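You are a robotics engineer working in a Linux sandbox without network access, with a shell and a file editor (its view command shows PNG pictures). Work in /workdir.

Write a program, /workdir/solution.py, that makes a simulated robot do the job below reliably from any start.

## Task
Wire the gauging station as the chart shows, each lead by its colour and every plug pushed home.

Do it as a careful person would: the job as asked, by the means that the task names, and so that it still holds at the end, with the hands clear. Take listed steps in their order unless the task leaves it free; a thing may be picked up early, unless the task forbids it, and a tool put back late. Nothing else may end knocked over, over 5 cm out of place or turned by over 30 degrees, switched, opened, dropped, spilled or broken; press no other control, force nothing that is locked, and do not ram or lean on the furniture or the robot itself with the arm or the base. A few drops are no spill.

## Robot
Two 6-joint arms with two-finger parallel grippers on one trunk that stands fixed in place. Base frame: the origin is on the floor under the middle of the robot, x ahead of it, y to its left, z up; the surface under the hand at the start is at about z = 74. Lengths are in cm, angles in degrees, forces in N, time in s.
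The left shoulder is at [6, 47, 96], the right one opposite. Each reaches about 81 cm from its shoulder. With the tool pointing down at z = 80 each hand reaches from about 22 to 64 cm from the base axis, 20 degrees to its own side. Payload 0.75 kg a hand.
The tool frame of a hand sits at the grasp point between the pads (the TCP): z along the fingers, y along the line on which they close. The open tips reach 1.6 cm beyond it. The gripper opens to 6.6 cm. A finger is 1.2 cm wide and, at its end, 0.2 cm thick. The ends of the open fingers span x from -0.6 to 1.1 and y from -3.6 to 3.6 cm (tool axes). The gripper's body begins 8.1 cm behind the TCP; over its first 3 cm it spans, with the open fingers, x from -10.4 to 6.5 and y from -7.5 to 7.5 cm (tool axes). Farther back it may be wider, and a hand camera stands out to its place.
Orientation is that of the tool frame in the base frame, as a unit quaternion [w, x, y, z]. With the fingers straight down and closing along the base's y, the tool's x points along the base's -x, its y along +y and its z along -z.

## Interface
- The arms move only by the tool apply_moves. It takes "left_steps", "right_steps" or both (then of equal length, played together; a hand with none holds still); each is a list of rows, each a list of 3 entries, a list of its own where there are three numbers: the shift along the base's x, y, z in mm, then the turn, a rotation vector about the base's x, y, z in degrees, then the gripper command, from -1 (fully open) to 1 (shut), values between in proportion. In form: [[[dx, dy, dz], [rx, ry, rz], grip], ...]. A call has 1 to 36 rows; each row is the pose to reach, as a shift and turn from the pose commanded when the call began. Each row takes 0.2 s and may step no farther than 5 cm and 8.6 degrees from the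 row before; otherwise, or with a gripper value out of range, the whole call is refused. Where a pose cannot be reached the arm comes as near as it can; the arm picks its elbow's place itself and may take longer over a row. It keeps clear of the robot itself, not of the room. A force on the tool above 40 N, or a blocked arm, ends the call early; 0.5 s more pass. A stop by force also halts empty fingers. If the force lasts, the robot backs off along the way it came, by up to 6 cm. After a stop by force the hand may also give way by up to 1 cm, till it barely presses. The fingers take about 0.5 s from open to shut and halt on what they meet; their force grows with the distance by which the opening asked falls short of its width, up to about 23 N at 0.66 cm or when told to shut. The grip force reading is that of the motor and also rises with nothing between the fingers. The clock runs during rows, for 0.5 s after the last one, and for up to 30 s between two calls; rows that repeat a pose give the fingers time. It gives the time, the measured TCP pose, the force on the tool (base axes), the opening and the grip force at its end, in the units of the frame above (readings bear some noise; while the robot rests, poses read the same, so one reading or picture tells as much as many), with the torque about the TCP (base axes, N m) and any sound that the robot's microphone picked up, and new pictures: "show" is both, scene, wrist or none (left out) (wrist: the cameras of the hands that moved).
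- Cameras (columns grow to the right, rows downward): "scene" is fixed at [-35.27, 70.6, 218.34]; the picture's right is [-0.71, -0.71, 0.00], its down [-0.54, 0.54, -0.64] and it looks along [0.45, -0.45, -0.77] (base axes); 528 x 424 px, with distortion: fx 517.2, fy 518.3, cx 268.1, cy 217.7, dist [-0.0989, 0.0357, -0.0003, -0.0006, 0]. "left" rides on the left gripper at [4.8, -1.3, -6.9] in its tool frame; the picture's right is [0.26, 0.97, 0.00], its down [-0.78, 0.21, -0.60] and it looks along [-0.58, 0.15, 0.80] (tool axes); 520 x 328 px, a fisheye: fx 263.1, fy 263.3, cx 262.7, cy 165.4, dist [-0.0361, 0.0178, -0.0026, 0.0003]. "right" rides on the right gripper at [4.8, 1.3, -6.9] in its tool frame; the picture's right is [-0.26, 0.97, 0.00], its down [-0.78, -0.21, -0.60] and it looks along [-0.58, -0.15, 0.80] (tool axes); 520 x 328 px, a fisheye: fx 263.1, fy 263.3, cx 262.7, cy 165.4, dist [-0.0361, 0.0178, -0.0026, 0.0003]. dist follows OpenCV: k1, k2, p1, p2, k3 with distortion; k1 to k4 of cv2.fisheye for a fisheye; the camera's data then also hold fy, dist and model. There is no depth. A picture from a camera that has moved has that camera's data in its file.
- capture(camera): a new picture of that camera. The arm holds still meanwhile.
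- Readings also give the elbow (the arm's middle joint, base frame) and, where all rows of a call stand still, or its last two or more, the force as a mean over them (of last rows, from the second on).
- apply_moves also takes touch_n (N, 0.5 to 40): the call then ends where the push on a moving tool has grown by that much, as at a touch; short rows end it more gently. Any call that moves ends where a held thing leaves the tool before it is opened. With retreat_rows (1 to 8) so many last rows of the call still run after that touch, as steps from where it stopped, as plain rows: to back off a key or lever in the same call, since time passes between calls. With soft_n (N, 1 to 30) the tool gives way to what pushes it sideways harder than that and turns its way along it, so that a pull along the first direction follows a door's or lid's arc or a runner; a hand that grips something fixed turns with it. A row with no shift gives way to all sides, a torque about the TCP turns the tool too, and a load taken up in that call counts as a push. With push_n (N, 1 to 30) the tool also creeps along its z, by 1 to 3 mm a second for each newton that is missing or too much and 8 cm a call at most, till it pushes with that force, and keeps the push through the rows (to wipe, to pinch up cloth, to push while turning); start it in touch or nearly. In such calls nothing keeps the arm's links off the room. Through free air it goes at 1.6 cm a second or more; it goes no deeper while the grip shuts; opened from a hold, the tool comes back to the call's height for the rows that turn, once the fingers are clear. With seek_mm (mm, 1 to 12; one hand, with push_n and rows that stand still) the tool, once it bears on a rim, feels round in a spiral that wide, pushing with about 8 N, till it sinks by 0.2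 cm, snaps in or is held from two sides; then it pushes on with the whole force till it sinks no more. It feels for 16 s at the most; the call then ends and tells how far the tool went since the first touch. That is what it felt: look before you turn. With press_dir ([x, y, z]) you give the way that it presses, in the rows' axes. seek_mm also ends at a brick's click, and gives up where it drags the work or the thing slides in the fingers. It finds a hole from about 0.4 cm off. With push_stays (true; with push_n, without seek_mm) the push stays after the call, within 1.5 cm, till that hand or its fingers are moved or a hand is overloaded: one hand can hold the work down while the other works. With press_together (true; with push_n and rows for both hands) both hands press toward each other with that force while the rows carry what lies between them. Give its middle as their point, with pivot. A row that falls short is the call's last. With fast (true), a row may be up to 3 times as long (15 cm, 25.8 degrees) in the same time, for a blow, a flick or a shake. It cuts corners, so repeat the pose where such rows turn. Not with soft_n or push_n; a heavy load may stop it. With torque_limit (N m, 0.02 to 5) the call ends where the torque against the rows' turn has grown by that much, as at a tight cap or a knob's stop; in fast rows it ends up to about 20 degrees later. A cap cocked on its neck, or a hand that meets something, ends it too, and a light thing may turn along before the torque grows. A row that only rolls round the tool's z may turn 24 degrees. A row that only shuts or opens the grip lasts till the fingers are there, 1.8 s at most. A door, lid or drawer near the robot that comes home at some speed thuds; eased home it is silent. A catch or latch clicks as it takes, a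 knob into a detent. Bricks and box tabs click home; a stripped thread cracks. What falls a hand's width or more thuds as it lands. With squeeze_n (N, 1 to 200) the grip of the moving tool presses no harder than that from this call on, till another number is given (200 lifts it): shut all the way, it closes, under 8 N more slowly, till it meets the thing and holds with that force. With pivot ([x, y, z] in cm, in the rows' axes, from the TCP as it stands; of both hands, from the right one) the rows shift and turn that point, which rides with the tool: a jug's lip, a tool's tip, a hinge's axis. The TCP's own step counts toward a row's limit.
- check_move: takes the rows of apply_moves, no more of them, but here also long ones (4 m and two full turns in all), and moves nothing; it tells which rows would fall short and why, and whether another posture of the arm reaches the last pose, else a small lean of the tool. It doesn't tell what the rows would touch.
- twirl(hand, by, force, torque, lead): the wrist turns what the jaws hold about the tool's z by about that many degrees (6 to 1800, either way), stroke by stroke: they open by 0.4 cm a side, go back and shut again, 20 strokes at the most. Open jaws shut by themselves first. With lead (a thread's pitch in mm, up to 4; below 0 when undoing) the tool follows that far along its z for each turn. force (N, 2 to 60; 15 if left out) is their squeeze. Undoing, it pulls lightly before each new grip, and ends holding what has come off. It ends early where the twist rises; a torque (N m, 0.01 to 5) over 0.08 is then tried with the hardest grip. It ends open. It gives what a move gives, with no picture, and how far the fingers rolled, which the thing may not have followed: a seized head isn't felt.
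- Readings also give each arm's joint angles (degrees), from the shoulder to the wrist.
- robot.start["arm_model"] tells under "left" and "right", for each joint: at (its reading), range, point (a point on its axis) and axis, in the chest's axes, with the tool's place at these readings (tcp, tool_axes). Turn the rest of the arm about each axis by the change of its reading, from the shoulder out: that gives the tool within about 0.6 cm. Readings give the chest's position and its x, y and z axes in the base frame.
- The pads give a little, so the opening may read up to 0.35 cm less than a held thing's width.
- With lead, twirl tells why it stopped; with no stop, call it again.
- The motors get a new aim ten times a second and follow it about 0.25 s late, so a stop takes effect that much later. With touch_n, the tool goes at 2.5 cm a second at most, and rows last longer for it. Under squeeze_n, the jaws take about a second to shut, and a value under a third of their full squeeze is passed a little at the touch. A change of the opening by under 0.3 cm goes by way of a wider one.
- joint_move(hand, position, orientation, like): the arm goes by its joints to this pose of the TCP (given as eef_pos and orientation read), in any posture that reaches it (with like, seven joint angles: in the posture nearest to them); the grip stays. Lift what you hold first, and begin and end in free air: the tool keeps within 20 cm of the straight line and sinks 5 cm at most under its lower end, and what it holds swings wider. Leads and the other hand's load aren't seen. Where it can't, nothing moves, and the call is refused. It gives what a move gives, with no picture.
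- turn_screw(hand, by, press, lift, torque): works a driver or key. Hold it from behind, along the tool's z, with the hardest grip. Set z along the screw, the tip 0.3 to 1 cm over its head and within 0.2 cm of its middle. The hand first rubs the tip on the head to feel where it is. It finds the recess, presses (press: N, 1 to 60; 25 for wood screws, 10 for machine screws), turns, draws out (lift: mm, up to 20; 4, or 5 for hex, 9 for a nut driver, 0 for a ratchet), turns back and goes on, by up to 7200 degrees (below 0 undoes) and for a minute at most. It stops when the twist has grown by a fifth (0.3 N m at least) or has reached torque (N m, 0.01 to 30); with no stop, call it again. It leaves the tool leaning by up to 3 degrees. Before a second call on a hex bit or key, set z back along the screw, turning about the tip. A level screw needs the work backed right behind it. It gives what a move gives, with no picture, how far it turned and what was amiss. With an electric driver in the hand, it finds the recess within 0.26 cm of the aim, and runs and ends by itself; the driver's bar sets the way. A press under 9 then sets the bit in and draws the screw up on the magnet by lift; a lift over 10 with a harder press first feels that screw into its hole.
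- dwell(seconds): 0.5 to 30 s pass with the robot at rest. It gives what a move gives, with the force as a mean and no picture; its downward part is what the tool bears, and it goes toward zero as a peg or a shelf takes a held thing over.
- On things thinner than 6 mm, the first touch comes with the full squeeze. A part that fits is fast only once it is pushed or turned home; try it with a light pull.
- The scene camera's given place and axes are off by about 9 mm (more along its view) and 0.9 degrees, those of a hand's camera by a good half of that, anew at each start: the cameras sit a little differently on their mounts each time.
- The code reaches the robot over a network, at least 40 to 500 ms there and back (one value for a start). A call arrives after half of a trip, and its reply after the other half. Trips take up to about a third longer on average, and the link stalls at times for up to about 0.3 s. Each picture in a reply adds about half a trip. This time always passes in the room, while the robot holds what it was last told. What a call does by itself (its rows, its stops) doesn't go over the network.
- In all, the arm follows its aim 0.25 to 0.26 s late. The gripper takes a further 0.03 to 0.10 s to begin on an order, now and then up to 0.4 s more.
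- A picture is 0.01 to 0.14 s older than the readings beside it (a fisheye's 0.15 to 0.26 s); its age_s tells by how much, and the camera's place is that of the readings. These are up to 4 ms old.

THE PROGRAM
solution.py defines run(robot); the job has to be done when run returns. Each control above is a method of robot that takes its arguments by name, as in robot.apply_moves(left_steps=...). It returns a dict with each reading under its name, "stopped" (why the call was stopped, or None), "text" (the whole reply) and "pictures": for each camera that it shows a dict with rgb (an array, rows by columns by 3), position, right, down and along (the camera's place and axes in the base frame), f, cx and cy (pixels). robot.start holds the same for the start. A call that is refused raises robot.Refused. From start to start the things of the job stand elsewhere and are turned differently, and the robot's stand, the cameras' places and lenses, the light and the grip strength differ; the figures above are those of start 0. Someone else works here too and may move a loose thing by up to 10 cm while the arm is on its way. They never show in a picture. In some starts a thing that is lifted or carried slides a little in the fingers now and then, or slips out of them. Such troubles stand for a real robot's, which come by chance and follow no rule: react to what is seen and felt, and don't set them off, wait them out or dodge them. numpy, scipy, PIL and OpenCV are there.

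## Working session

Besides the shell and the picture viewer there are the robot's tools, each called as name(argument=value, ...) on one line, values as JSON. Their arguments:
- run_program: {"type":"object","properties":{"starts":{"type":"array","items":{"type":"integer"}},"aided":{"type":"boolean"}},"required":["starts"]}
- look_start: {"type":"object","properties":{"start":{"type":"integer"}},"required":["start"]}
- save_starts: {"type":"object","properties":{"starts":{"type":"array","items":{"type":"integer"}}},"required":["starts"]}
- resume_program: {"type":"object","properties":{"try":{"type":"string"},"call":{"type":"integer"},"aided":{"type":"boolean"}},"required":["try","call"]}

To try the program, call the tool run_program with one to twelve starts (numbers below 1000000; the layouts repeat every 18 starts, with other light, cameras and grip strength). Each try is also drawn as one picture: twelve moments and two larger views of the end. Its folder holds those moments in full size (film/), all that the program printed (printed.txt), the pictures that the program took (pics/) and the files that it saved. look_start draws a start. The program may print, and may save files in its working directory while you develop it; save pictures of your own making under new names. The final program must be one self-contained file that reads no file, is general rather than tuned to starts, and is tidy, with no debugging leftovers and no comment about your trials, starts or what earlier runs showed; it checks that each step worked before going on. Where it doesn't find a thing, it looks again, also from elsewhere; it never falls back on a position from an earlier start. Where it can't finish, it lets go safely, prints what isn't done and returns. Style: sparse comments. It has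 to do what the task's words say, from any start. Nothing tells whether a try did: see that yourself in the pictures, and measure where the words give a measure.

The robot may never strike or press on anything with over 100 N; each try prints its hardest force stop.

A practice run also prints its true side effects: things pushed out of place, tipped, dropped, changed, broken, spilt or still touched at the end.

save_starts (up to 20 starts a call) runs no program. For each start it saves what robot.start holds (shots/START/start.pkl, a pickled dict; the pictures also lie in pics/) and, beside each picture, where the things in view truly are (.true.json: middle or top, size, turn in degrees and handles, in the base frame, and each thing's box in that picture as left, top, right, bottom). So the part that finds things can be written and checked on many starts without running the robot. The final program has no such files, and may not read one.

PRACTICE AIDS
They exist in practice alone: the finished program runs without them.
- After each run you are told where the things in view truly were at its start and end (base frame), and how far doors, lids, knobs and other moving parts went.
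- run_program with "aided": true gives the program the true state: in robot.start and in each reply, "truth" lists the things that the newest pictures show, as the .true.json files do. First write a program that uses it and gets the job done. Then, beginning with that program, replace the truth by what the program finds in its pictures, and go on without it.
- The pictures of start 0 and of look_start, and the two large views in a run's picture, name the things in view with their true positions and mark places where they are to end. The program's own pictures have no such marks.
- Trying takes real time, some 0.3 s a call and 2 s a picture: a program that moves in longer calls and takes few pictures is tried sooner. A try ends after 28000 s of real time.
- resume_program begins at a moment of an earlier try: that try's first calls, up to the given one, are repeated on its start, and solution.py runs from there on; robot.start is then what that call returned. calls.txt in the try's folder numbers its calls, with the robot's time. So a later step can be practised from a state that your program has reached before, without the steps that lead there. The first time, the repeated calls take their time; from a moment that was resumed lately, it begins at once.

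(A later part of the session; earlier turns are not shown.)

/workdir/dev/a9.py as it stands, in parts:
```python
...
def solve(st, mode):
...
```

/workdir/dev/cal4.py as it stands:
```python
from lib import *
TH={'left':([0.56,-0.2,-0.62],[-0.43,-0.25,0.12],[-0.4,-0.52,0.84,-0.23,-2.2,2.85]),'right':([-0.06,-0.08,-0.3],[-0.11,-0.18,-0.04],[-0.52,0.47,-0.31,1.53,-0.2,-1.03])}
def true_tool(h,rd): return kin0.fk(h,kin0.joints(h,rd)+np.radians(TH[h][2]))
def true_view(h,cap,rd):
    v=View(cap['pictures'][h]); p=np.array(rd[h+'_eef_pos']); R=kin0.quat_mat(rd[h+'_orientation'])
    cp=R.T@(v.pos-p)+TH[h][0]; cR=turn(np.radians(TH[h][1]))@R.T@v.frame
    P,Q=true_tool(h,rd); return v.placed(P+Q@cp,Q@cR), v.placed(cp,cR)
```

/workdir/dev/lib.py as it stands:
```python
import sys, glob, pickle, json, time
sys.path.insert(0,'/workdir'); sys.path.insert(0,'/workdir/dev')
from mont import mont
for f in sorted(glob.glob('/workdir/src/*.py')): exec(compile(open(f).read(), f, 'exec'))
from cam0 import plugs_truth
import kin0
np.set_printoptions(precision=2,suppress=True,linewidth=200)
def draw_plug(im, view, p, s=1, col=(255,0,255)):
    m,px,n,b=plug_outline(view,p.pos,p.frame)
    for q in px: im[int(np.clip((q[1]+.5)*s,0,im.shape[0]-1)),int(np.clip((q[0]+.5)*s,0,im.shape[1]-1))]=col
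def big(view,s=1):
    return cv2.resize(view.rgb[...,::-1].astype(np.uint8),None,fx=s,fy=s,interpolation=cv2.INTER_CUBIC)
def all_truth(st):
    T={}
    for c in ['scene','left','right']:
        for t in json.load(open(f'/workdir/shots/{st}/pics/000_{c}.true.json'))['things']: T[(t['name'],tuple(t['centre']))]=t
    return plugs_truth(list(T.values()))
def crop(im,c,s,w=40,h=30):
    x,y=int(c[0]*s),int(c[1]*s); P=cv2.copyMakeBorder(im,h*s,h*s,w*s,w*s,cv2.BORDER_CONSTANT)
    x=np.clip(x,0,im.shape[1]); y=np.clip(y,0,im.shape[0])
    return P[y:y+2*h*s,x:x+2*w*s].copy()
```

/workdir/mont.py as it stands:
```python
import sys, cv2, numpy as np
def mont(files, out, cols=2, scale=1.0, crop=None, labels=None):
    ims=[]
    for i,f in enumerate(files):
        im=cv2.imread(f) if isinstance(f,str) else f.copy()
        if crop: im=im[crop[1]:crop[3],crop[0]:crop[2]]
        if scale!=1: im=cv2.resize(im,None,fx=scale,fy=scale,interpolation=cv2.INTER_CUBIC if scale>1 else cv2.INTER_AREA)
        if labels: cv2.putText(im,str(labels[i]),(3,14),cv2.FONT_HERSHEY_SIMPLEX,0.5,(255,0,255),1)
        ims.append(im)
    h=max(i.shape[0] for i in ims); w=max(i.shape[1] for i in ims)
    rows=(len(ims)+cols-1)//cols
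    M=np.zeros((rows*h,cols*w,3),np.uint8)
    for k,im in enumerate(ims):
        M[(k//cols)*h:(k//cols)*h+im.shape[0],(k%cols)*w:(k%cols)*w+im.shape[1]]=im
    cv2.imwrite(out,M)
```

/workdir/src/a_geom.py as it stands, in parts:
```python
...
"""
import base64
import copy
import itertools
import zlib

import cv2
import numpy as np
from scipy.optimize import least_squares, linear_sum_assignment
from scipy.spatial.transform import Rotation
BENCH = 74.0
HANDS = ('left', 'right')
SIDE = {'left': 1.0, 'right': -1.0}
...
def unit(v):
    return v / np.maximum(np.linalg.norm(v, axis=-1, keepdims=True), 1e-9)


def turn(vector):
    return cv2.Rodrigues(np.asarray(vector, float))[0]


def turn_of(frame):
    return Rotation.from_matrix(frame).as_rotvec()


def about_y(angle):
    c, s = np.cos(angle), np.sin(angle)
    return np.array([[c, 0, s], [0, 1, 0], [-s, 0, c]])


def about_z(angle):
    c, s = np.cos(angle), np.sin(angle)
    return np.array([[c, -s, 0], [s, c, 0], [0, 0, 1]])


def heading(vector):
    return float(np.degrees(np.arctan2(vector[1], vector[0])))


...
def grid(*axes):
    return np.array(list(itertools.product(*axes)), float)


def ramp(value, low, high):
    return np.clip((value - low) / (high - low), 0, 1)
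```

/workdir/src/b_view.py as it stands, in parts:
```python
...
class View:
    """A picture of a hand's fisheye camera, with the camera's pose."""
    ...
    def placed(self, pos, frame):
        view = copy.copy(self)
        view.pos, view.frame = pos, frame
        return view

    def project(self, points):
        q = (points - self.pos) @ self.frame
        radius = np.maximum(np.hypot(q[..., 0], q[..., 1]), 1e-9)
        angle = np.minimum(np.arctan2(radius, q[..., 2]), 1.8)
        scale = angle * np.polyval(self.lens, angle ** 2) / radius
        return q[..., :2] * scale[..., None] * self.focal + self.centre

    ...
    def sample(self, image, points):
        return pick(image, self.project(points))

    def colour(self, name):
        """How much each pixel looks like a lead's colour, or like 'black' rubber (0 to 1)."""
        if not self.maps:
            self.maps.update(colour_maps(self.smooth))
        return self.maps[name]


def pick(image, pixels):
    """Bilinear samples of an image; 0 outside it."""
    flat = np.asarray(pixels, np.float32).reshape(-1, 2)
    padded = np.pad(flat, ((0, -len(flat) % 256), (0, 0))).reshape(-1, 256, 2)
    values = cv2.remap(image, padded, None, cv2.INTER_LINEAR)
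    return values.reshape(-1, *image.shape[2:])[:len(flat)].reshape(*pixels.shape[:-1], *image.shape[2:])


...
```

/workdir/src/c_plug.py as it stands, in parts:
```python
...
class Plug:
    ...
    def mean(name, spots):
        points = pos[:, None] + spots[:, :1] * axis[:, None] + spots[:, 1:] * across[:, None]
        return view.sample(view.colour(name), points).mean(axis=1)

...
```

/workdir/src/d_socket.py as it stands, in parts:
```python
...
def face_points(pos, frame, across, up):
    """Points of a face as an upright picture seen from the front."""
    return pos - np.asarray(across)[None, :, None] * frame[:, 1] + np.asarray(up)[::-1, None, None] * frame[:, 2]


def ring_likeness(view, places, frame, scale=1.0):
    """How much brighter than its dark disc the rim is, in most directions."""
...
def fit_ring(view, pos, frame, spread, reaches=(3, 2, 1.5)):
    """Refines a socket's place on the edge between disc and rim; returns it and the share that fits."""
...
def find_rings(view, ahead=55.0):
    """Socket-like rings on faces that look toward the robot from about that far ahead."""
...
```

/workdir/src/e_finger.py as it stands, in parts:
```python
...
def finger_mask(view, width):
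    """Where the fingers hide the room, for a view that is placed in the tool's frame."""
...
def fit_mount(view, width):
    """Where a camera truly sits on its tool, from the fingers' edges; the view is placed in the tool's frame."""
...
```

View /workdir/v/a.png

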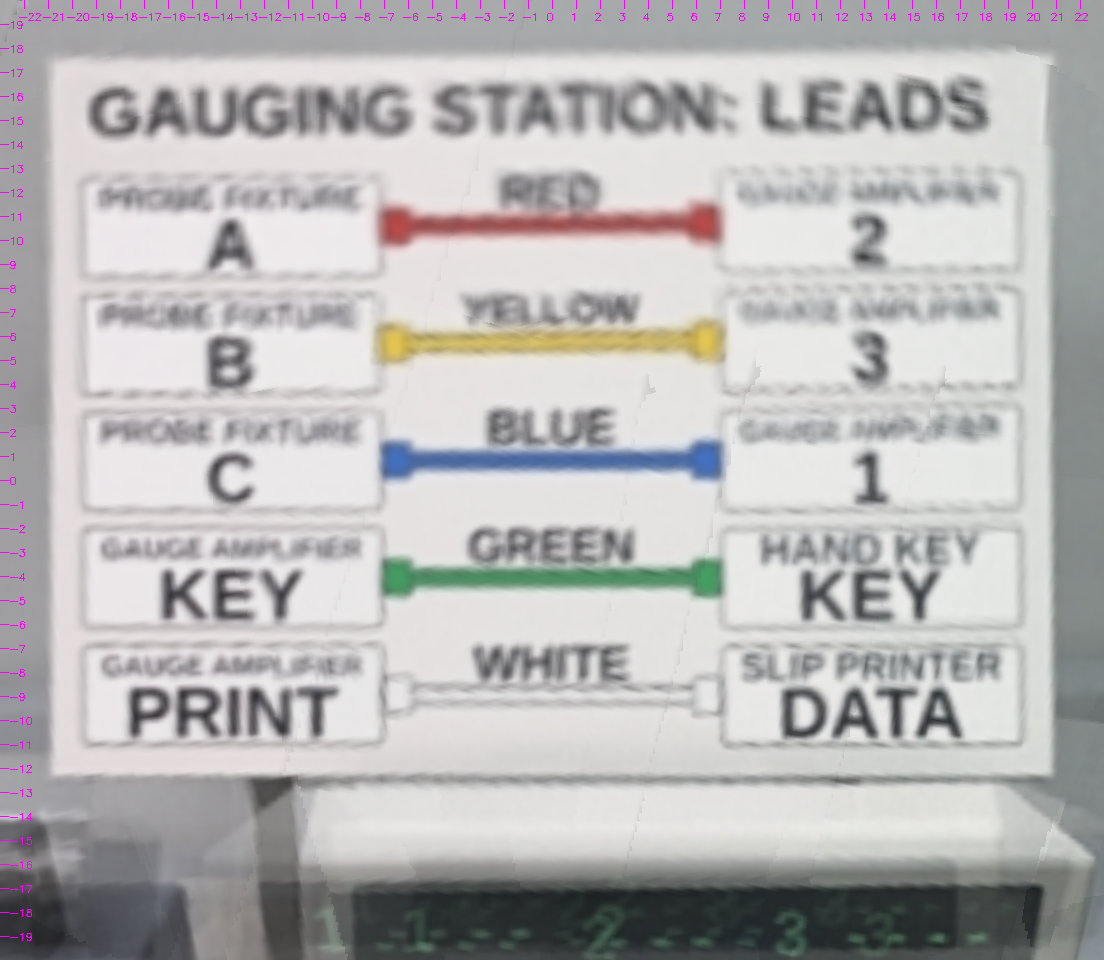

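```bash
cd /workdir; python3 - <<'E'
s=open('src/a_geom.py').read()
s=s.replace("import base64\n","").replace("import zlib\n","").replace("import itertools\n","import functools\nimport itertools\n")
s=s.replace("from scipy.optimize import least_squares, linear_sum_assignment","from PIL import Image, ImageDraw, ImageFont\nfrom scipy.optimize import linear_sum_assignment")
open('src/a_geom.py','w').write(s)
E
cat > src/f_arm.py <<'E'
# Arms. Joints: shoulder turn and lift, elbow, forearm roll, wrist bend, tool roll.

UPPER_ARM, FOREARM, WRIST, ELBOW_KINK = 30.594, 30.0, 20.0, np.radians(11.31)
JOINT_RANGE = np.radians([(-175, 175), (-104, 70), (2, 178), (-175, 175), (-105, 126), (-175, 175)])
STICTION = np.radians([0.1, 0.55, 0.4, 0.2, 0.2, 0.3])
FULL_OPENING = 6.6


def shoulder(hand):
    return np.array([6.0, 47.0 * SIDE[hand], 96.0])


def linkage(hand, q):
    """The tool's place and frame, and each joint's axis and a point on it."""
    swung = about_z(q[0])
    elbow = shoulder(hand) + UPPER_ARM * (swung @ about_y(q[1] + ELBOW_KINK))[:, 2]
    forearm = swung @ about_y(q[1] + q[2])
    wrist = elbow + FOREARM * forearm[:, 2]
    rolled = forearm @ about_z(q[3])
    frame = rolled @ about_y(q[4]) @ about_z(q[5])
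    axes = np.array([Z, swung[:, 1], swung[:, 1], forearm[:, 2], rolled[:, 1], frame[:, 2]])
    points = np.array([shoulder(hand), shoulder(hand), elbow, wrist, wrist, wrist])
    return wrist + WRIST * frame[:, 2], frame, axes, points


def joints_for(hand, pos, frame):
    """The elbow-up posture for a pose; the elbow is straight where the pose is out of reach."""
    wrist = pos - WRIST * frame[:, 2] - shoulder(hand)
    span = min(np.linalg.norm(wrist), UPPER_ARM + FOREARM - 1e-3)
    swing = np.arctan2(wrist[1], wrist[0])
    lift = (np.arctan2(np.hypot(wrist[0], wrist[1]), wrist[2])
            - np.arccos((UPPER_ARM ** 2 + span ** 2 - FOREARM ** 2) / (2 * UPPER_ARM * span)))
    bend = np.arccos((span ** 2 - UPPER_ARM ** 2 - FOREARM ** 2) / (2 * UPPER_ARM * FOREARM))
    rest = (about_z(swing) @ about_y(lift + bend)).T @ frame
    return np.array([swing, lift - ELBOW_KINK, bend + ELBOW_KINK, np.arctan2(rest[1, 2], rest[0, 2]),
                     np.arccos(np.clip(rest[2, 2], -1, 1)), np.arctan2(rest[2, 1], -rest[2, 0])])


class Arm:
    """An arm's state, with what has been learnt of its joints' offsets and its camera's mount."""

    def __init__(self, hand, readings):
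        self.hand, self.grip = hand, -1.0
        self.offsets, self.lag = np.zeros(6), np.zeros(6)
        self.read(readings)
        view = View(readings['pictures'][hand])
        pos, frame = linkage(hand, self.joints)[:2]
        self.mount = ((view.pos - pos) @ frame, frame.T @ view.frame)
        self.given_mount = self.mount

    def read(self, readings):
        sign = -SIDE[self.hand]
        q = np.radians(readings[self.hand + '_joint angles'])[[0, 1, 3, 4, 5, 6]] * [sign, 1, 1, sign, 1, sign]
        pos, frame, axes, points = linkage(self.hand, q)
        told = Rotation.from_quat(np.roll(readings[self.hand + '_orientation'], -1)).as_matrix()
        jac = np.r_[np.cross(axes, pos - points).T, 8 * axes.T]
        miss = np.r_[readings[self.hand + '_eef_pos'] - pos, 8 * turn_of(told @ frame.T)]
        self.joints = q + np.linalg.solve(jac.T @ jac + 50 * np.eye(6), jac.T @ miss)
        self.width = readings[self.hand + '_width']

    @property
    def pose(self):
        return linkage(self.hand, self.joints + self.offsets)[:2]

    def place(self, view):
        pos, frame = linkage(self.hand, view.joints + self.offsets)[:2]
        view.pos, view.frame = pos + frame @ self.mount[0], frame @ self.mount[1]

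    def view(self, picture):
        view = View(picture)
        view.hand, view.joints, view.marks = self.hand, self.joints, {}
        view.free *= 1 - finger_mask(view.placed(*self.mount), self.width)
        self.place(view)
        return view

    def strain(self, pos, frame):
        """0 for an easy posture, rising to 1 at the limits of the arm."""
        q = joints_for(self.hand, pos, frame) - self.offsets
        room = np.degrees(np.minimum(q - JOINT_RANGE[:, 0], JOINT_RANGE[:, 1] - q)).min()
        return max((25 - room) / 21, (50 - np.degrees(q[2] - ELBOW_KINK)) / 34, (35 - np.degrees(q[4])) / 25, 0)

    def route(self, stops, stride):
        """Joint readings along straight lines through these poses; the tool rolls the way that its range allows."""
        route, q = [], self.joints + self.offsets
        for pos, frame in stops:
            start, lean = linkage(self.hand, q)[:2]
            roll, goal = q[5], joints_for(self.hand, pos, frame)
            swing = np.abs(goal - q)[[0, 5]].sum() + np.linalg.norm(frame[:, 2] - lean[:, 2])
            count = int(max(np.linalg.norm(pos - start) / stride, np.degrees(swing) / 7)) + 1
            for share in np.arange(1, count + 1) / count:
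                along = unit(lean[:, 2] + share * (frame[:, 2] - lean[:, 2]))
                q = joints_for(self.hand, start + share * (pos - start), np.c_[X, Y, along])
                q[5] = roll + share * (goal[5] - roll)
                route.append(q - self.offsets)
        return route

    def rows(self, route):
        """Rows for a route, with each joint's aim led by its stiction."""
        pos0, frame0 = linkage(self.hand, self.joints + self.lag)[:2]
        rows, lead, before = [], self.lag, self.joints
        for q in route:
            lead = np.clip(lead + 4 * (q - before), -STICTION, STICTION)
            pos, frame = linkage(self.hand, q + lead)[:2]
            rows.append([(10 * (pos - pos0)).tolist(), np.degrees(turn_of(frame @ frame0.T)).tolist(), self.grip])
            before = q
        self.aim, self.lead = q + lead, lead
        return rows

    def arrive(self, readings):
        before = self.joints
        self.read(readings)
        slid = ramp(np.abs(self.joints - before), np.radians(0.5), np.radians(2))
        behind = np.clip(self.aim - self.joints, -STICTION, STICTION)
        self.lag = np.zeros(6) if readings['stopped'] else behind + slid * (self.lead - behind)


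class Body:
    """The robot's two arms, moved in true coordinates."""

    def __init__(self, robot):
        self.robot, self.reply = robot, robot.start
        self.arms = {hand: Arm(hand, robot.start) for hand in HANDS}

    def move(self, stops, stride=3.0, rest=1):
        """Takes each hand through its list of poses; False if something stopped it."""
        routes = {hand: self.arms[hand].route(poses, stride) or [self.arms[hand].joints] for hand, poses in stops.items()}
        count = max(map(len, routes.values())) + rest
        for first in range(0, count, 22):
            part = range(first, min(first + 22, count))
            self.reply = self.robot.apply_moves(**{
                hand + '_steps': self.arms[hand].rows([route[min(k, len(route) - 1)] for k in part])
                for hand, route in routes.items()})
            for hand in routes:
                self.arms[hand].arrive(self.reply)
            if self.reply['stopped']:
                return False
        return True

    def settle(self, hand, pos, frame, tolerance, tries=4):
        """Moves a hand, then corrects it until it stands within the tolerance."""
        for _ in range(tries):
            if not self.move({hand: [(pos, frame)]}, 1.5):
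                return False
            if np.linalg.norm(self.arms[hand].pose[0] - pos) < tolerance:
                return True
        return False

    def set_opening(self, hand, width):
        self.arms[hand].grip = float(1 - 2 * width / FULL_OPENING)
        return self.move({hand: []}, rest=4)

    def look(self, hand):
        return self.arms[hand].view(self.robot.capture(camera=hand)['pictures'][hand])


E
cat > src/g_station.py <<'E'
# Lettering

@functools.lru_cache(None)
def letters(text):
    sheet = Image.new('L', (50 * len(text) + 40, 100))
    ImageDraw.Draw(sheet).text((10, 10), text, 255, ImageFont.load_default(60), stroke_width=2)
    ink = np.array(sheet.crop(sheet.getbbox()), np.float32) / 255
    return cv2.resize(ink, None, fx=0.5, fy=0.5, interpolation=cv2.INTER_AREA)


def lettering(across, up, text, middle, height, widest):
    """The ink of a line of text, sampled as face_points samples a face."""
    ink = letters(text)
    scale = max(ink.shape[0] / height, ink.shape[1] / widest)
    pixels = np.stack(np.meshgrid((across - middle[0]) * scale, (middle[1] - up[::-1]) * scale), -1)
    return pick(ink, pixels + (np.array(ink.shape[::-1]) - 1) / 2)


def correlation(image, seen, pattern, least_seen):
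    """Normalised correlation of a pattern with the seen part of an image, at each shift."""
    seen, pattern = seen.astype(np.float32), pattern.astype(np.float32)
    image, ones = (image - image.mean()) * seen, np.ones_like(pattern)
    count, i, ii, p, pp, ip = (cv2.matchTemplate(a, b, cv2.TM_CCORR) for a, b in (
        (seen, ones), (image, ones), (image ** 2, ones), (seen, pattern), (seen, pattern ** 2), (image, pattern)))
    count = np.maximum(count, 1)
    spread = np.sqrt(np.maximum((ii - i * i / count) * (pp - p * p / count), 0)) + 0.02 * count
    return (ip - i * p / count) / spread * (count >= least_seen * pattern.size)


# The station. A box's frame sits on its face at the height of the sockets, with x into the box.

SOCKET_HEIGHT = BENCH + 4.0
FIXTURE, AMPLIFIER, HAND_KEY, PRINTER = BOXES = ('PROBE FIXTURE', 'GAUGE AMPLIFIER', 'HAND KEY', 'SLIP PRINTER')
SOCKETS = {(FIXTURE, 'A'): 6.0, (FIXTURE, 'B'): 0.0, (FIXTURE, 'C'): -6.0,
           (AMPLIFIER, '1'): 10.72, (AMPLIFIER, '2'): 5.36, (AMPLIFIER, '3'): 0.0,
           (AMPLIFIER, 'KEY'): -5.36, (AMPLIFIER, 'PRINT'): -10.72, (HAND_KEY, 'KEY'): 0.0, (PRINTER, 'DATA'): 0.0}


class Station:
    def __init__(self):
        self.boxes = {}

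    def box(self, name):
        x, y, yaw = self.boxes[name]
        return np.array([x, y, SOCKET_HEIGHT]), about_z(yaw)

    def socket(self, socket):
        pos, frame = self.box(socket[0])
        return pos + SOCKETS[socket] * frame[:, 1], frame


def label_scores(view, pos, frame):
    """How well the print over a ring reads as each socket's label."""
    across, up = np.arange(-2.8, 2.81, 0.1), np.arange(0.8, 3.11, 0.1)
    scores = np.full(len(SOCKETS), -1.0)
    for tilt in (-0.1, 0, 0.1):
        points = face_points(pos, frame @ turn(tilt * X), across, up)
        tile, seen = view.sample(view.grey, points), view.sample(view.free, points) > 0.99
        for k, (box, text) in enumerate(SOCKETS):
            ink = cv2.GaussianBlur(lettering(across[4:-4], up[3:-3], text, (0, 1.95), 1.35, 4.0), (0, 0), 1.0)
            scores[k] = max(scores[k], correlation(tile, seen, -ink if box == AMPLIFIER else ink, 0.9).max())
    return scores


def name_sockets(view):
    """Marks the sockets whose labels can be read in a view; gives their rough places."""
    best = {}
    for pos, _ in find_rings(view):
        scores = label_scores(view, pos, np.eye(3))
        second, first = np.sort(scores)[-2:]
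        socket = list(SOCKETS)[scores.argmax()]
        if first > max(0.6, second + 0.04, best.get(socket, (0,))[0]):
            best[socket] = (first, pos)
    view.marks.update({socket: view.project(pos) for socket, (_, pos) in best.items()})
    return {socket: pos for socket, (_, pos) in best.items()}


def spot_socket(view, pos, frame, doubt):
    """Finds a socket's ring near where it should be; gives its place and how much of it fits."""
    sight = unit(pos - view.pos)
    steps = np.arange(-doubt, doubt + 0.01, 0.1)
    places = pos + grid((0,), steps, steps) @ frame.T
    likeness = ring_likeness(view, places, frame)
    if likeness.max() < 0.25 or sight @ frame[:, 0] < 0.3:
        return pos, 0.0
    return fit_ring(view, places[likeness.argmax()], frame, (doubt, 1, 1), (2, 1.5, 1.5))


def adjust(arms, station, plugs, views, doubts):
    """Fits joint offsets, camera mounts, boxes and plugs' places to the views' marks.

    doubts: the pixel misses that still count as good, round by round.
    """
    ends = np.cumsum([0] + [12] * len(arms) + [3] * (len(station.boxes) + len(plugs)))
    slots = dict(zip([*arms, *station.boxes, *plugs], map(slice, ends[:-1], ends[1:])))
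    for doubt in doubts:
        terms = [view_terms(arms[view.hand], station, view, slots, ends[-1], doubt) for view in views if view.marks]
        terms += prior_terms(arms, station, plugs, slots, np.eye(ends[-1]))
        jac, miss = (np.concatenate([term[k] for term in terms]) for k in range(2))
        step = np.linalg.solve(jac.T @ jac + 1e-3 * np.eye(ends[-1]), jac.T @ miss)
        for hand, arm in arms.items():
            own = step[slots[hand]]
            arm.offsets = arm.offsets + own[:6]
            arm.mount = (arm.mount[0] + own[6:9], turn(own[9:]) @ arm.mount[1])
        for name in station.boxes:
            station.boxes[name] = station.boxes[name] + step[slots[name]]
        for plug in plugs:
            plug.pos = plug.pos + step[slots[plug]]
        for view in views:
            arms[view.hand].place(view)


def view_terms(arm, station, view, slots, size, doubt):
    _, frame, axes, pivots = linkage(arm.hand, view.joints + arm.offsets)
    points = np.array([station.socket(mark)[0] if mark in SOCKETS else mark.pos for mark in view.marks])
    pixels = view.project(points)
    slopes = (view.project(points[:, None] + 1e-3 * np.eye(3)) - pixels[:, None]).transpose(0, 2, 1) / 1e-3
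    motion = np.zeros((len(points), size, 3))
    for row, mark, point in zip(motion, view.marks, points):
        row[slots[arm.hand]] = -np.r_[np.cross(axes, point - pivots), frame.T, np.cross(frame.T, point - view.pos)]
        if mark in SOCKETS:
            row[slots[mark[0]]] = X, Y, np.cross(Z, point - station.box(mark[0])[0])
        else:
            row[slots[mark]] = np.eye(3)
    jac = (slopes @ motion.transpose(0, 2, 1)).reshape(-1, size)
    miss = np.array(list(view.marks.values())) - pixels
    spread = np.array([0.3 if mark in SOCKETS else 0.6 for mark in view.marks])
    spread *= max(1, doubt / 2) * (1 + (np.linalg.norm(miss, axis=1) / doubt) ** 2)
    play = jac[:, slots[arm.hand]][:, :6] * np.radians(0.12)
    whiten = np.linalg.inv(np.linalg.cholesky(np.diag(np.repeat(spread, 2) ** 2) + play @ play.T))
    return whiten @ jac, whiten @ miss.ravel()


def prior_terms(arms, station, plugs, slots, eye):
    terms = []
    for hand, arm in arms.items():
        pos, frame = arm.measured_mount
        away = np.r_[arm.offsets, arm.mount[0] - pos, turn_of(arm.mount[1] @ frame.T)]
        spread = np.r_[np.radians([1.2, 1.2, 1.2, 3, 3, 3]), [0.05] * 3, [0.004] * 3]
        terms.append((eye[slots[hand]] / spread[:, None], -away / spread))
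    for plug in plugs:
        terms.append((eye[slots[plug]][2:] / 0.12, [(BENCH + BODY_HALF[2] - plug.pos[2]) / 0.12]))
    first = next(iter(station.boxes))
    for name in list(station.boxes)[1:]:
        (pos0, frame), pos = station.box(first), station.box(name)[0]
        rows0, rows = eye[slots[first]], eye[slots[name]]
        out_of_row = frame[:2, 0] @ (rows - rows0)[:2] + (pos - pos0) @ frame[:, 1] * rows0[2]
        terms.append((np.array([out_of_row / 0.5, (rows - rows0)[2] / 0.01]),
                      [(pos0 - pos) @ frame[:, 0] / 0.5, (station.boxes[first] - station.boxes[name])[2] / 0.01]))
    return terms


E
cat > dev/a20.py <<'E'
from lib import *
for t in ('A','B','C','1','2','3','KEY','PRINT','DATA','HAND KEY','GAUGING STATION: LEADS'): print(t,round(letters(t).shape[1]/letters(t).shape[0],2),end='; ')
names=list(SOCKETS)
for st in (0,4,8,14):
    log=pickle.load(open(f'runs/007_start{st}/log.pkl','rb')); S=pickle.load(open(f'shots/{st}/start.pkl','rb'))
    arms={h:Arm(h,S) for h in HANDS}
    for h,a in arms.items(): a.mount=fit_mount(View(S['pictures'][h]).placed(*a.mount),a.width)[:2]
    for i in (4,5,6,26,27,28):
        tag,h,cap,rd=log[i]; a=arms[h]; a.read(rd); v=a.view(cap['pictures'][h]); t0=time.time()
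        out=[]
        for pos,sc in sorted(find_rings(v),key=lambda r:-r[0][1]):
            s=label_scores(v,pos,np.eye(3)); o=np.argsort(-s); out.append(f'{pos[1]:.0f}:{names[o[0]][1]} {s[o[0]]:.2f}/{s[o[0]]-s[o[1]]:.2f}')
        print(st,i,' | '.join(out),round(time.time()-t0,1))
E
python3 dev/a20.py
```

```text
A 0.87; B 0.74; C 0.83; 1 0.48; 2 0.67; 3 0.71; KEY 2.35; PRINT 3.65; DATA 3.3; HAND KEY 6.26; GAUGING STATION: LEADS 15.42; 0 4 58:KEY 0.19/0.08 | 33:KEY 0.38/0.13 | 25:A 0.91/0.09 | 18:B 0.89/0.06 | 12:C 0.94/0.20 | 2:A 0.00/0.00 | 1:1 0.87/0.00 0.4
0 5 25:A 0.91/0.08 | 24:A 0.00/0.00 | 19:B 0.90/0.08 | 13:C 0.90/0.18 | 12:DATA 0.41/0.14 | 0:1 0.88/0.04 | -5:2 0.91/0.06 | -9:3 0.93/0.07 | -15:PRINT 0.65/0.13 | -17:PRINT 0.30/0.11 | -21:PRINT 0.42/0.26 0.6
0 6 28:A 0.90/0.06 | 21:B 0.90/0.10 | 14:A 0.00/0.00 | 0:1 0.88/0.04 | -5:2 0.94/0.08 | -10:DATA 0.30/0.04 | -11:3 0.92/0.09 | -16:PRINT 0.51/0.01 | -21:PRINT 0.76/0.43 | -21:DATA 0.33/0.10 | -36:DATA 0.39/0.12 | -38:DATA 0.32/0.09 0.7
0 26 18:PRINT 0.29/0.00 | 9:2 0.48/0.04 | -3:2 0.92/0.06 | -6:DATA 0.33/0.09 | -8:3 0.93/0.08 | -8:DATA 0.32/0.09 | -13:KEY 0.63/0.16 | -18:PRINT 0.87/0.50 | -30:KEY 0.50/0.08 | -43:DATA 0.70/0.38 0.6
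0 27 19:C 0.84/0.14 | 3:2 0.45/0.06 | 3:1 0.90/0.05 | -3:A -0.00/0.00 | -8:3 0.92/0.08 | -13:KEY 0.62/0.15 | -14:DATA 0.34/0.12 | -18:PRINT 0.86/0.50 | -30:KEY 0.49/0.08 | -44:DATA 0.89/0.54 0.6
0 28 38:DATA 0.44/0.15 | 17:C 0.87/0.19 | 3:1 0.86/0.05 | 2:A 0.00/0.00 | -2:2 0.91/0.09 | -7:3 0.91/0.10 | -8:2 0.45/0.06 | -13:KEY 0.65/0.16 | -18:PRINT 0.86/0.50 | -19:PRINT 0.46/0.18 | -26:DATA 0.33/0.09 | -31:KEY 0.50/0.04 | -46:DATA 0.84/0.46 0.7
4 4 41:KEY 0.40/0.10 | 30:A 0.90/0.11 | 24:B 0.86/0.05 | 18:C 0.89/0.17 | 6:1 0.88/0.05 | 1:2 0.94/0.06 | -4:3 0.93/0.06 | -7:A 0.24/0.02 | -9:KEY 0.84/0.25 | -12:PRINT 0.42/0.20 | -16:KEY 0.22/0.02 0.6
4 5 35:DATA 0.40/0.17 | 30:A 0.90/0.12 | 24:B 0.88/0.03 | 18:C 0.90/0.20 | 6:1 0.88/0.05 | 0:2 0.95/0.10 | -5:A -0.00/0.00 | -9:PRINT 0.19/0.00 | -16:DATA 0.28/0.06 | -16:DATA 0.35/0.03 | -22:DATA 0.39/0.06 | -36:KEY 0.49/0.06 | -49:DATA 0.77/0.23 0.7
4 6 32:A 0.87/0.05 | 25:B 0.87/0.03 | 19:C 0.88/0.19 | 5:1 0.89/0.08 | 0:2 0.91/0.06 | -5:PRINT 0.30/0.00 | -11:A -0.00/0.00 | -16:PRINT 0.87/0.40 | -18:KEY 0.23/0.00 | -31:KEY 0.50/0.07 0.6
4 26 4:PRINT 0.44/0.20 | 2:A -0.00/0.00 | -1:PRINT 0.41/0.18 | -3:A 0.00/0.00 | -3:2 0.92/0.08 | -8:3 0.94/0.08 | -13:A -0.00/0.00 | -29:KEY 0.49/0.05 | -40:PRINT 0.26/0.03 0.5
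4 27 28:A 0.00/0.00 | 21:A 0.00/0.00 | -1:1 0.18/0.03 | -2:A -0.00/0.00 | -3:PRINT 0.42/0.22 | -7:3 0.91/0.07 | -12:KEY 0.67/0.18 | -13:DATA 0.36/0.15 | -17:PRINT 0.89/0.51 | -29:KEY 0.49/0.05 | -40:PRINT 0.29/0.07 | -43:DATA 0.90/0.53 0.7
4 28 25:B 0.84/0.05 | 20:3 0.57/0.00 | 18:C 0.88/0.18 | 4:A -0.00/0.00 | -1:3 0.52/0.00 | -7:3 0.90/0.07 | -12:KEY 0.64/0.15 | -17:PRINT 0.78/0.40 | -31:KEY 0.42/0.00 | -40:PRINT 0.30/0.10 | -45:DATA 0.82/0.43 0.7
8 4 79:DATA 0.31/0.01 | 39:KEY 0.40/0.12 | 29:A 0.94/0.12 | 23:B 0.90/0.06 | 17:C 0.92/0.17 | 5:A 0.00/0.00 | -0:A -0.00/0.00 | -6:3 0.93/0.05 | -11:KEY 0.84/0.26 | -13:A 0.00/0.00 0.6
8 5 29:A 0.89/0.10 | 28:A 0.44/0.01 | 23:B 0.89/0.04 | 19:PRINT 0.44/0.15 | 17:C 0.90/0.17 | 4:1 0.90/0.07 | -1:2 0.96/0.09 | -6:A -0.00/0.00 | -25:PRINT 0.45/0.18 0.6
8 6 30:A 0.87/0.07 | 24:B 0.87/0.08 | 18:PRINT 0.47/0.16 | 18:C 0.89/0.16 | 4:1 0.91/0.08 | -1:2 0.95/0.08 | -7:A -0.00/0.00 | -17:A -0.00/0.00 | -26:PRINT 0.45/0.12 | -33:KEY 0.49/0.02 | -40:2 0.36/0.05 0.7
8 26 -1:PRINT 0.44/0.24 | -1:2 0.96/0.04 | -6:3 0.95/0.05 | -12:KEY 0.74/0.18 | -17:A -0.00/0.00 | -22:KEY 0.44/0.03 | -27:PRINT 0.33/0.09 | -28:KEY 0.51/0.03 | -34:C 0.18/0.00 | -37:KEY 0.30/0.00 | -38:3 0.43/0.01 | -40:PRINT 0.46/0.21 | -42:DATA 0.84/0.48 0.7
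8 27 31:B 0.78/0.09 | 24:C 0.73/0.01 | 12:A 0.36/0.02 | 4:A -0.00/0.00 | -2:A 0.00/0.00 | -6:3 0.97/0.07 | -12:KEY 0.69/0.15 | -17:PRINT 0.92/0.48 | -22:KEY 0.28/0.04 | -29:KEY 0.52/0.02 | -44:DATA 0.81/0.34 0.7
8 28 27:A 0.00/0.00 | 20:C 0.86/0.11 | 5:1 0.89/0.02 | -1:3 0.59/0.05 | -6:3 0.94/0.07 | -11:KEY 0.70/0.16 | -13:DATA 0.30/0.06 | -17:PRINT 0.91/0.46 | -23:PRINT 0.32/0.14 | -32:DATA 0.52/0.02 | -42:PRINT 0.42/0.13 | -44:PRINT 0.50/0.14 | -48:DATA 0.62/0.15 0.8
14 4 49:KEY 0.37/0.11 | 29:A 0.93/0.10 | 23:B 0.90/0.05 | 17:C 0.92/0.18 | 12:DATA 0.34/0.08 | 4:1 0.88/0.02 0.4
14 5 30:A 0.92/0.09 | 23:B 0.90/0.08 | 22:DATA 0.40/0.10 | 17:C 0.91/0.19 | 10:2 0.37/0.04 | 4:1 0.90/0.04 | -1:2 0.95/0.08 | -7:3 0.94/0.06 | -12:KEY 0.68/0.06 | -18:PRINT 0.84/0.40 0.6
14 6 43:A -0.00/0.00 | 39:B 0.38/0.01 | 34:A 0.85/0.01 | 26:B 0.86/0.08 | 18:C 0.88/0.15 | 4:1 0.91/0.04 | -1:2 0.94/0.08 | -7:3 0.95/0.09 | -12:KEY 0.61/0.09 | -13:2 0.45/0.01 | -17:PRINT 0.88/0.48 0.7
14 26 -4:KEY 0.39/0.13 | -9:DATA 0.40/0.12 | -10:3 0.95/0.04 | -12:DATA 0.36/0.10 | -15:KEY 0.68/0.18 | -20:PRINT 0.92/0.50 | -32:KEY 0.52/0.05 | -46:DATA 0.80/0.36 0.5
14 27 44:KEY 0.48/0.09 | 21:C 0.76/0.02 | 9:DATA 0.28/0.10 | 2:1 0.89/0.01 | -0:2 0.46/0.06 | -4:2 0.94/0.09 | -9:3 0.95/0.06 | -14:KEY 0.62/0.12 | -17:DATA 0.33/0.05 | -19:DATA 0.34/0.09 | -20:PRINT 0.90/0.51 | -32:KEY 0.51/0.02 | -46:PRINT 0.45/0.20 0.7
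14 28 16:C 0.89/0.14 | 1:1 0.90/0.06 | -4:2 0.94/0.08 | -9:3 0.95/0.10 | -13:DATA 0.34/0.13 | -15:KEY 0.60/0.08 | -20:PRINT 0.88/0.49 | -30:DATA 0.39/0.12 | -35:DATA 0.52/0.04 | -62:PRINT 0.56/0.26 | -63:PRINT 0.54/0.21 | -69:DATA 0.23/0.01 0.7
```

```bash
cd /workdir; python3 - <<'E'
s=open('src/g_station.py').read()
s=s.replace("fx=0.5, fy=0.5,","fx=0.6 if len(text) > 1 else 0.52, fy=0.5,")
s=s.replace('''def correlation(''','''def detail(image, fine, coarse):
    return cv2.GaussianBlur(image, (0, 0), fine) - cv2.GaussianBlur(image, (0, 0), coarse)


def correlation(''')
s=s.replace("tile, seen = view.sample(view.grey, points), view.sample(view.free, points) > 0.99\n        for k, (box","tile, seen = detail(view.sample(view.grey, points), 0.6, 2.5), view.sample(view.free, points) > 0.99\n        for k, (box")
s=s.replace("ink = cv2.GaussianBlur(lettering(across[4:-4], up[3:-3], text, (0, 1.95), 1.35, 4.0), (0, 0), 1.0)","ink = detail(lettering(across, up, text, (0, 1.95), 1.35, 4.05), 1.1, 2.5)[3:-3, 4:-4]")
open('src/g_station.py','w').write(s)
s=open('dev/a20.py').read().replace("out.append(f'{pos","s[o[0]]>0.42 and out.append(f'{pos")
open('dev/a20.py','w').write(s)
E
python3 dev/a20.py
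```

```text
A 0.91; B 0.78; C 0.88; 1 0.48; 2 0.71; 3 0.75; KEY 2.78; PRINT 4.39; DATA 4.0; HAND KEY 7.48; GAUGING STATION: LEADS 18.5; 0 4 33:A 0.53/0.19 | 25:A 0.81/0.33 | 18:B 0.77/0.11 | 12:C 0.88/0.31 | 1:1 0.74/0.12 0.4
0 5 25:A 0.80/0.33 | 19:B 0.83/0.21 | 13:C 0.86/0.30 | 0:1 0.76/0.14 | -5:2 0.78/0.15 | -9:3 0.77/0.20 | -15:KEY 0.63/0.31 0.6
0 6 28:A 0.72/0.29 | 21:B 0.79/0.21 | 0:1 0.81/0.19 | -5:2 0.89/0.23 | -11:3 0.85/0.20 | -16:KEY 0.75/0.38 | -21:PRINT 0.62/0.37 0.7
0 26 -3:2 0.83/0.19 | -8:3 0.82/0.19 | -13:KEY 0.82/0.42 | -18:PRINT 0.83/0.63 | -30:KEY 0.81/0.36 | -43:DATA 0.59/0.27 0.6
0 27 19:C 0.71/0.30 | 3:1 0.82/0.21 | -8:3 0.84/0.18 | -13:KEY 0.81/0.43 | -18:PRINT 0.86/0.65 | -30:KEY 0.82/0.36 | -44:DATA 0.81/0.45 0.6
0 28 17:C 0.84/0.22 | 3:1 0.78/0.19 | -2:2 0.88/0.25 | -7:3 0.85/0.21 | -13:KEY 0.84/0.46 | -18:PRINT 0.83/0.65 | -31:KEY 0.77/0.32 | -46:DATA 0.68/0.28 0.7
4 4 41:A 0.47/0.06 | 30:A 0.77/0.33 | 24:B 0.78/0.11 | 18:C 0.88/0.24 | 6:1 0.76/0.17 | 1:2 0.85/0.20 | -4:3 0.78/0.16 | -9:KEY 0.63/0.25 0.6
4 5 30:A 0.80/0.35 | 24:B 0.81/0.09 | 18:C 0.85/0.25 | 6:1 0.82/0.24 | 0:2 0.91/0.27 | -36:KEY 0.46/0.11 | -49:DATA 0.48/0.10 0.7
4 6 32:A 0.63/0.28 | 25:B 0.76/0.08 | 19:C 0.84/0.28 | 5:1 0.81/0.24 | 0:2 0.83/0.17 | -16:PRINT 0.72/0.45 | -31:KEY 0.80/0.37 0.6
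4 26 -3:2 0.84/0.22 | -8:3 0.82/0.19 | -29:KEY 0.81/0.36 0.5
4 27 -7:3 0.82/0.17 | -12:KEY 0.86/0.50 | -17:PRINT 0.84/0.65 | -29:KEY 0.84/0.39 | -43:DATA 0.83/0.47 0.6
4 28 25:B 0.72/0.13 | 20:1 0.56/0.17 | 18:C 0.85/0.23 | -7:3 0.82/0.18 | -12:KEY 0.86/0.49 | -17:PRINT 0.61/0.42 | -31:KEY 0.45/0.08 | -45:DATA 0.69/0.31 0.6
8 4 39:A 0.47/0.12 | 29:A 0.83/0.34 | 23:B 0.82/0.13 | 17:C 0.88/0.26 | -6:3 0.79/0.15 | -11:KEY 0.67/0.32 0.5
8 5 29:A 0.79/0.31 | 23:B 0.82/0.14 | 17:C 0.86/0.24 | 4:1 0.83/0.21 | -1:2 0.88/0.26 0.5
8 6 30:A 0.73/0.31 | 24:B 0.70/0.17 | 18:C 0.84/0.28 | 4:1 0.78/0.17 | -1:2 0.90/0.25 | -33:KEY 0.69/0.29 0.6
8 26 -1:2 0.82/0.17 | -6:3 0.78/0.11 | -12:KEY 0.83/0.39 | -28:KEY 0.74/0.31 | -37:A 0.44/0.16 | -42:DATA 0.70/0.33 0.7
8 27 24:C 0.51/0.24 | -6:3 0.87/0.14 | -12:KEY 0.86/0.46 | -17:PRINT 0.85/0.64 | -29:KEY 0.75/0.31 | -44:DATA 0.61/0.24 0.6
8 28 20:C 0.78/0.27 | 5:1 0.77/0.14 | -6:3 0.83/0.15 | -11:KEY 0.85/0.42 | -17:PRINT 0.81/0.61 | -32:KEY 0.48/0.06 0.7
14 4 29:A 0.83/0.35 | 23:B 0.86/0.15 | 17:C 0.88/0.24 | 4:1 0.75/0.16 0.4
14 5 30:A 0.77/0.31 | 23:B 0.80/0.15 | 17:C 0.89/0.25 | 4:1 0.80/0.18 | -1:2 0.86/0.25 | -7:3 0.78/0.18 | -12:KEY 0.78/0.39 | -18:PRINT 0.60/0.42 0.6
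14 6 34:A 0.56/0.20 | 26:B 0.62/0.12 | 18:C 0.81/0.24 | 4:1 0.81/0.19 | -1:2 0.88/0.22 | -7:3 0.88/0.22 | -12:KEY 0.84/0.45 | -17:PRINT 0.80/0.55 0.6
14 26 -10:3 0.82/0.10 | -15:KEY 0.90/0.49 | -20:PRINT 0.84/0.62 | -32:KEY 0.84/0.40 | -46:DATA 0.65/0.26 0.5
14 27 21:C 0.53/0.19 | 2:1 0.73/0.14 | -4:2 0.87/0.27 | -9:3 0.86/0.15 | -14:KEY 0.89/0.47 | -20:PRINT 0.87/0.65 | -32:KEY 0.75/0.31 0.7
14 28 16:C 0.84/0.26 | 1:1 0.79/0.16 | -4:2 0.89/0.24 | -9:3 0.91/0.23 | -15:KEY 0.89/0.49 | -20:PRINT 0.84/0.63 0.7
```

```bash
cd /workdir; cat > src/h_chart.py <<'E'
# The chart: five rows, each a coloured lead between two cells that name a box and a socket

CHART_LEAN = np.radians(30)
CHART_ROWS = 4.88 * np.arange(2, -3, -1)
CHART_CELLS = [(side * 13.3, row) for row in CHART_ROWS for side in (-1, 1)]


@functools.lru_cache(None)
def chart_pattern(step):
    """What is dark on and around any such chart."""
    across, up = np.arange(-23, 23.01, 0.1), np.arange(-14, 18.51, 0.1)
    u, v = np.meshgrid(across, up[::-1])
    ink = lettering(across, up, 'GAUGING STATION: LEADS', (-0.55, 14.55), 2.05, 37.3)
    ink += 0.5 * ((np.abs(u) > 21) | (v > 16.8))
    for row in CHART_ROWS:
        ink += 0.8 * (np.abs(v - row) < np.where(np.abs(u) > 5.8, 0.75, 0.4)) * (np.abs(u) < 7)
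        ink += 0.4 * (np.abs(v - row - 1.35) < 0.65) * (np.abs(u) < 3)
        ink += 0.35 * (np.abs(v - row - 1.25) < 0.5) * (np.abs(np.abs(u) - 13.3) < 5.4)
        ink += 0.5 * (np.abs(v - row + 0.72) < 1.0) * (np.abs(np.abs(u) - 13.3) < 1.0)
    return -detail(ink.astype(np.float32), 4, 14)[::step, ::step]


def find_chart(view, station):
    """The middle of the chart's middle row, its frame and how well it matches."""
    origin, facing = station.box(AMPLIFIER)
    across, up = np.arange(-55, 55, 0.4), np.arange(-24, 26, 0.4)
    light = view.rgb.min(axis=2)

    def trial(depth, yaw, lean):
        frame = facing @ about_z(yaw) @ about_y(CHART_LEAN + lean)
        middle = origin + depth * facing[:, 0] + 18 * Z
        points = face_points(middle, frame, across, up)
        match = correlation(detail(view.sample(light, points), 0.7, 3.5), view.sample(view.free, points) > 0.99,
                            chart_pattern(4), 0.6)
        row, col = np.unravel_index(match.argmax(), match.shape)
        return points[row, col] - 23 * frame[:, 1] - 18.5 * frame[:, 2], frame, float(match.max())

    best = max(grid(np.arange(10, 36, 3), (-0.2, 0, 0.2), (0,)), key=lambda p: trial(*p)[2])
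    for scale in (1, 0.5, 0.25):
        for step in np.diag([1.5, 0.1, 0.05]) * scale:
            best = max((best, best - step, best + step), key=lambda p: trial(*p)[2])
    return trial(*best)


def read_chart(view, pos, frame):
    """How well each cell names each socket and each row shows each colour; NaN where hidden."""
    cells, rows = np.zeros((len(CHART_CELLS), len(SOCKETS))), np.zeros((len(CHART_ROWS), len(COLOURS)))
    across = np.arange(-6, 6.01, 0.15)
    lines = ((0, 1.25, 1.15, 10.8, 0.3), (1, -0.72, 2.1, 10.8, 0.7))
    for scores, (u, v) in zip(cells, CHART_CELLS):
        for part, level, height, widest, weight in lines:
            up = level + np.arange(-0.5 * height - 0.7, 0.5 * height + 0.71, 0.15)
            points = face_points(pos, frame, u + across, v + up)
            tile, seen = detail(view.sample(view.grey, points), 0.6, 3), view.sample(view.free, points) > 0.99
            if seen[4:-4, 8:-8].mean() < 0.9:
                scores[:] = np.nan
            for k, socket in enumerate(SOCKETS):
                ink = detail(lettering(across, up, socket[part], (0, level), height, widest), 1.3, 3)
                scores[k] += weight * correlation(tile, seen, -ink[4:-4, 5:-5], 0.7).max()
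    for scores, v in zip(rows, CHART_ROWS):
        points = face_points(pos, frame, np.arange(-6, 6.1, 0.5), v + np.arange(-0.4, 0.41, 0.2))
        seen = (view.sample(view.free, points) > 0.99).all(axis=0)
        shares = [view.sample(view.colour(c), points).max(axis=0) @ seen / max(seen.sum(), 1) for c in COLOURS[:-1]]
        scores[:] = np.append(shares, 0.6 - 2 * max(shares)) if seen.sum() > 8 else np.nan
    return cells, rows


def sure_choice(readings, least):
    """The best one-to-one choice over several readings, or None if it is in doubt."""
    readings = np.array(readings)
    counts = np.isfinite(readings).sum(axis=0)
    scores = np.nansum(readings, axis=0) / np.maximum(counts, 1)
    rows, choice = linear_sum_assignment(-scores)
    chosen = scores[rows, choice]
    by_swap = chosen[:, None] + chosen - scores[:, choice] - scores[:, choice].T + np.eye(len(rows))
    return choice if (chosen < least).sum() <= 1 and by_swap.min() > 0.04 else None


def wiring_of(readings):
    """The two sockets of each colour, or None while the chart has not been read for sure."""
    if not readings:
        return None
    cells, rows = (sure_choice([reading[k] for reading in readings], 0.25) for k in range(2))
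    if cells is None or rows is None:
        return None
    return {COLOURS[c]: [list(SOCKETS)[k] for k in pair] for c, pair in zip(rows, cells.reshape(-1, 2))}


E
python3 - <<'E'
s=open('/workdir/src/g_station.py').read()
s=s.replace('''

class Station:''','''SOLIDS = {FIXTURE: [((0, -10, -4), (11, 10, 3)), ((2.5, -7.5, 3), (11, 7.5, 9)), ((1, -12.6, -4), (10, 12.6, -3.2))],
          AMPLIFIER: [((0, -13.8, -4), (10, 13.8, 7)), ((1, -16.4, -4), (9, 16.4, -3.2))],
          HAND_KEY: [((0, -3, -4), (6, 3, 4)), ((1, -5.6, -4), (5, 5.6, -3.2))],
          PRINTER: [((0, -5, -4), (13, 5, 4.5)), ((2, -4, 4.5), (13, 4, 9)), ((1, -7.6, -4), (12, 7.6, -3.2))]}


class Station:''')
open('/workdir/src/g_station.py','w').write(s)
E
cat > dev/a21.py <<'E'
from cal4 import *
S=Station(); S.boxes={FIXTURE:np.array([56.5,22.33,0]),AMPLIFIER:np.array([56.5,-7,0]),HAND_KEY:np.array([56.5,-29.4,0]),PRINTER:np.array([56.5,-42.36,0])}
log=pickle.load(open('runs/007_start4/log.pkl','rb')); l9=pickle.load(open('runs/009_start4/log.pkl','rb'))
def tv(e):
    tag,h,cap,rd=e; v,vt=true_view(h,cap,rd); v.free=v.free*(1-finger_mask(vt,rd[h+'_width'])); return v
R=[]
for e in [log[i] for i in (5,6,27,28)]+l9[:2]:
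    v=tv(e); t0=time.time(); pos,F,sc=find_chart(v,S); t1=time.time(); c,r=read_chart(v,pos,F); R.append((c,r))
    o=np.sort(np.nan_to_num(c),axis=1)
    print(pos,round(heading(F[:,0]),1),round(sc,2),round(t1-t0,1),round(time.time()-t1,1),np.nan_to_num(c).argmax(1),o[:,-1],o[:,-1]-o[:,-2],np.diag(r), wiring_of([(c,r)]) is not None)
print(wiring_of(R))
def wire(im,v,s):
    for b,L in SOLIDS.items():
        p,F=S.box(b)
        for lo,hi in L:
            C=grid(*zip(lo,hi))
            for i in range(8):
                for j in range(i):
                    if (C[i]!=C[j]).sum()==1: cv2.polylines(im,[np.round((v.project(p+np.linspace(C[i],C[j],10)@F.T)+.5)*s).astype(np.int32)],False,(255,0,255),1)
ims=[]
for i,c in ((2,(130,30,390,200)),(24,(30,60,290,230)),(10,(0,0,520,328)),(32,(0,0,520,328))):
    v=tv(log[i]); s=3 if c[2]-c[0]<300 else 1.5; im=(255*(cv2.resize(v.rgb[...,::-1],None,fx=s,fy=s,interpolation=cv2.INTER_CUBIC).clip(0,255)/255)**0.7).astype(np.uint8); wire(im,v,s); ims.append(im[int(c[1]*s):int(c[3]*s),int(c[0]*s):int(c[2]*s)])
mont(ims,'v/a.png',2)
E
python3 dev/a21.py
```

```text
[76.86 -2.6  95.57] -1.4 0.77 0.7 0.4 [0 4 1 5 2 3 6 8 0 9] [0.82 0.82 0.76 0.77 0.83 0.8  0.81 0.73 0.   0.59] [0.26 0.19 0.11 0.03 0.18 0.13 0.13 0.07 0.   0.2 ] [0.98 0.84 0.46 0.82 0.6 ] True
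[76.85 -3.   95.57] -1.4 0.75 0.7 0.4 [0 4 1 0 2 0 6 0 7 0] [0.78 0.79 0.75 0.   0.85 0.   0.81 0.   0.8  0.  ] [0.23 0.14 0.12 0.   0.19 0.   0.13 0.   0.43 0.  ] [0.99 0.88 0.53 0.87 0.6 ] False
[76.85 -3.   95.57] -1.4 0.79 0.7 0.4 [0 4 1 5 2 3 0 8 0 9] [0.82 0.84 0.69 0.8  0.8  0.8  0.   0.75 0.   0.61] [0.22 0.15 0.01 0.11 0.17 0.14 0.   0.07 0.   0.22] [0.99 0.87 0.47 0.81 0.6 ] False
[76.75 -3.   95.57] 0.0 0.81 0.7 0.4 [0 4 0 5 0 3 0 8 0 9] [0.   0.82 0.   0.82 0.   0.79 0.   0.72 0.   0.63] [0.   0.15 0.   0.13 0.   0.14 0.   0.05 0.   0.27] [0.99 0.9  0.55 0.83 0.6 ] False
[76.31 -2.6  95.91] -1.4 0.75 0.7 0.4 [0 4 1 5 2 3 6 0 7 0] [0.82 0.88 0.8  0.84 0.88 0.8  0.84 0.   0.75 0.  ] [0.25 0.19 0.09 0.11 0.19 0.08 0.14 0.   0.35 0.  ] [1.   0.91 0.77 0.63 0.6 ] False
[78.27 -2.2  95.56] 0.0 0.73 0.7 0.4 [0 0 0 5 0 3 0 8 0 0] [0.83 0.   0.   0.86 0.   0.79 0.   0.68 0.   0.  ] [0.22 0.   0.   0.16 0.   0.09 0.   0.05 0.   0.  ] [1.   0.94 0.65 0.74 0.6 ] False
{'red': [('PROBE FIXTURE', 'A'), ('GAUGE AMPLIFIER', '2')], 'yellow': [('PROBE FIXTURE', 'B'), ('GAUGE AMPLIFIER', '3')], 'blue': [('PROBE FIXTURE', 'C'), ('GAUGE AMPLIFIER', '1')], 'green': [('GAUGE AMPLIFIER', 'KEY'), ('HAND KEY', 'KEY')], 'white': [('GAUGE AMPLIFIER', 'PRINT'), ('SLIP PRINTER', 'DATA')]}
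```

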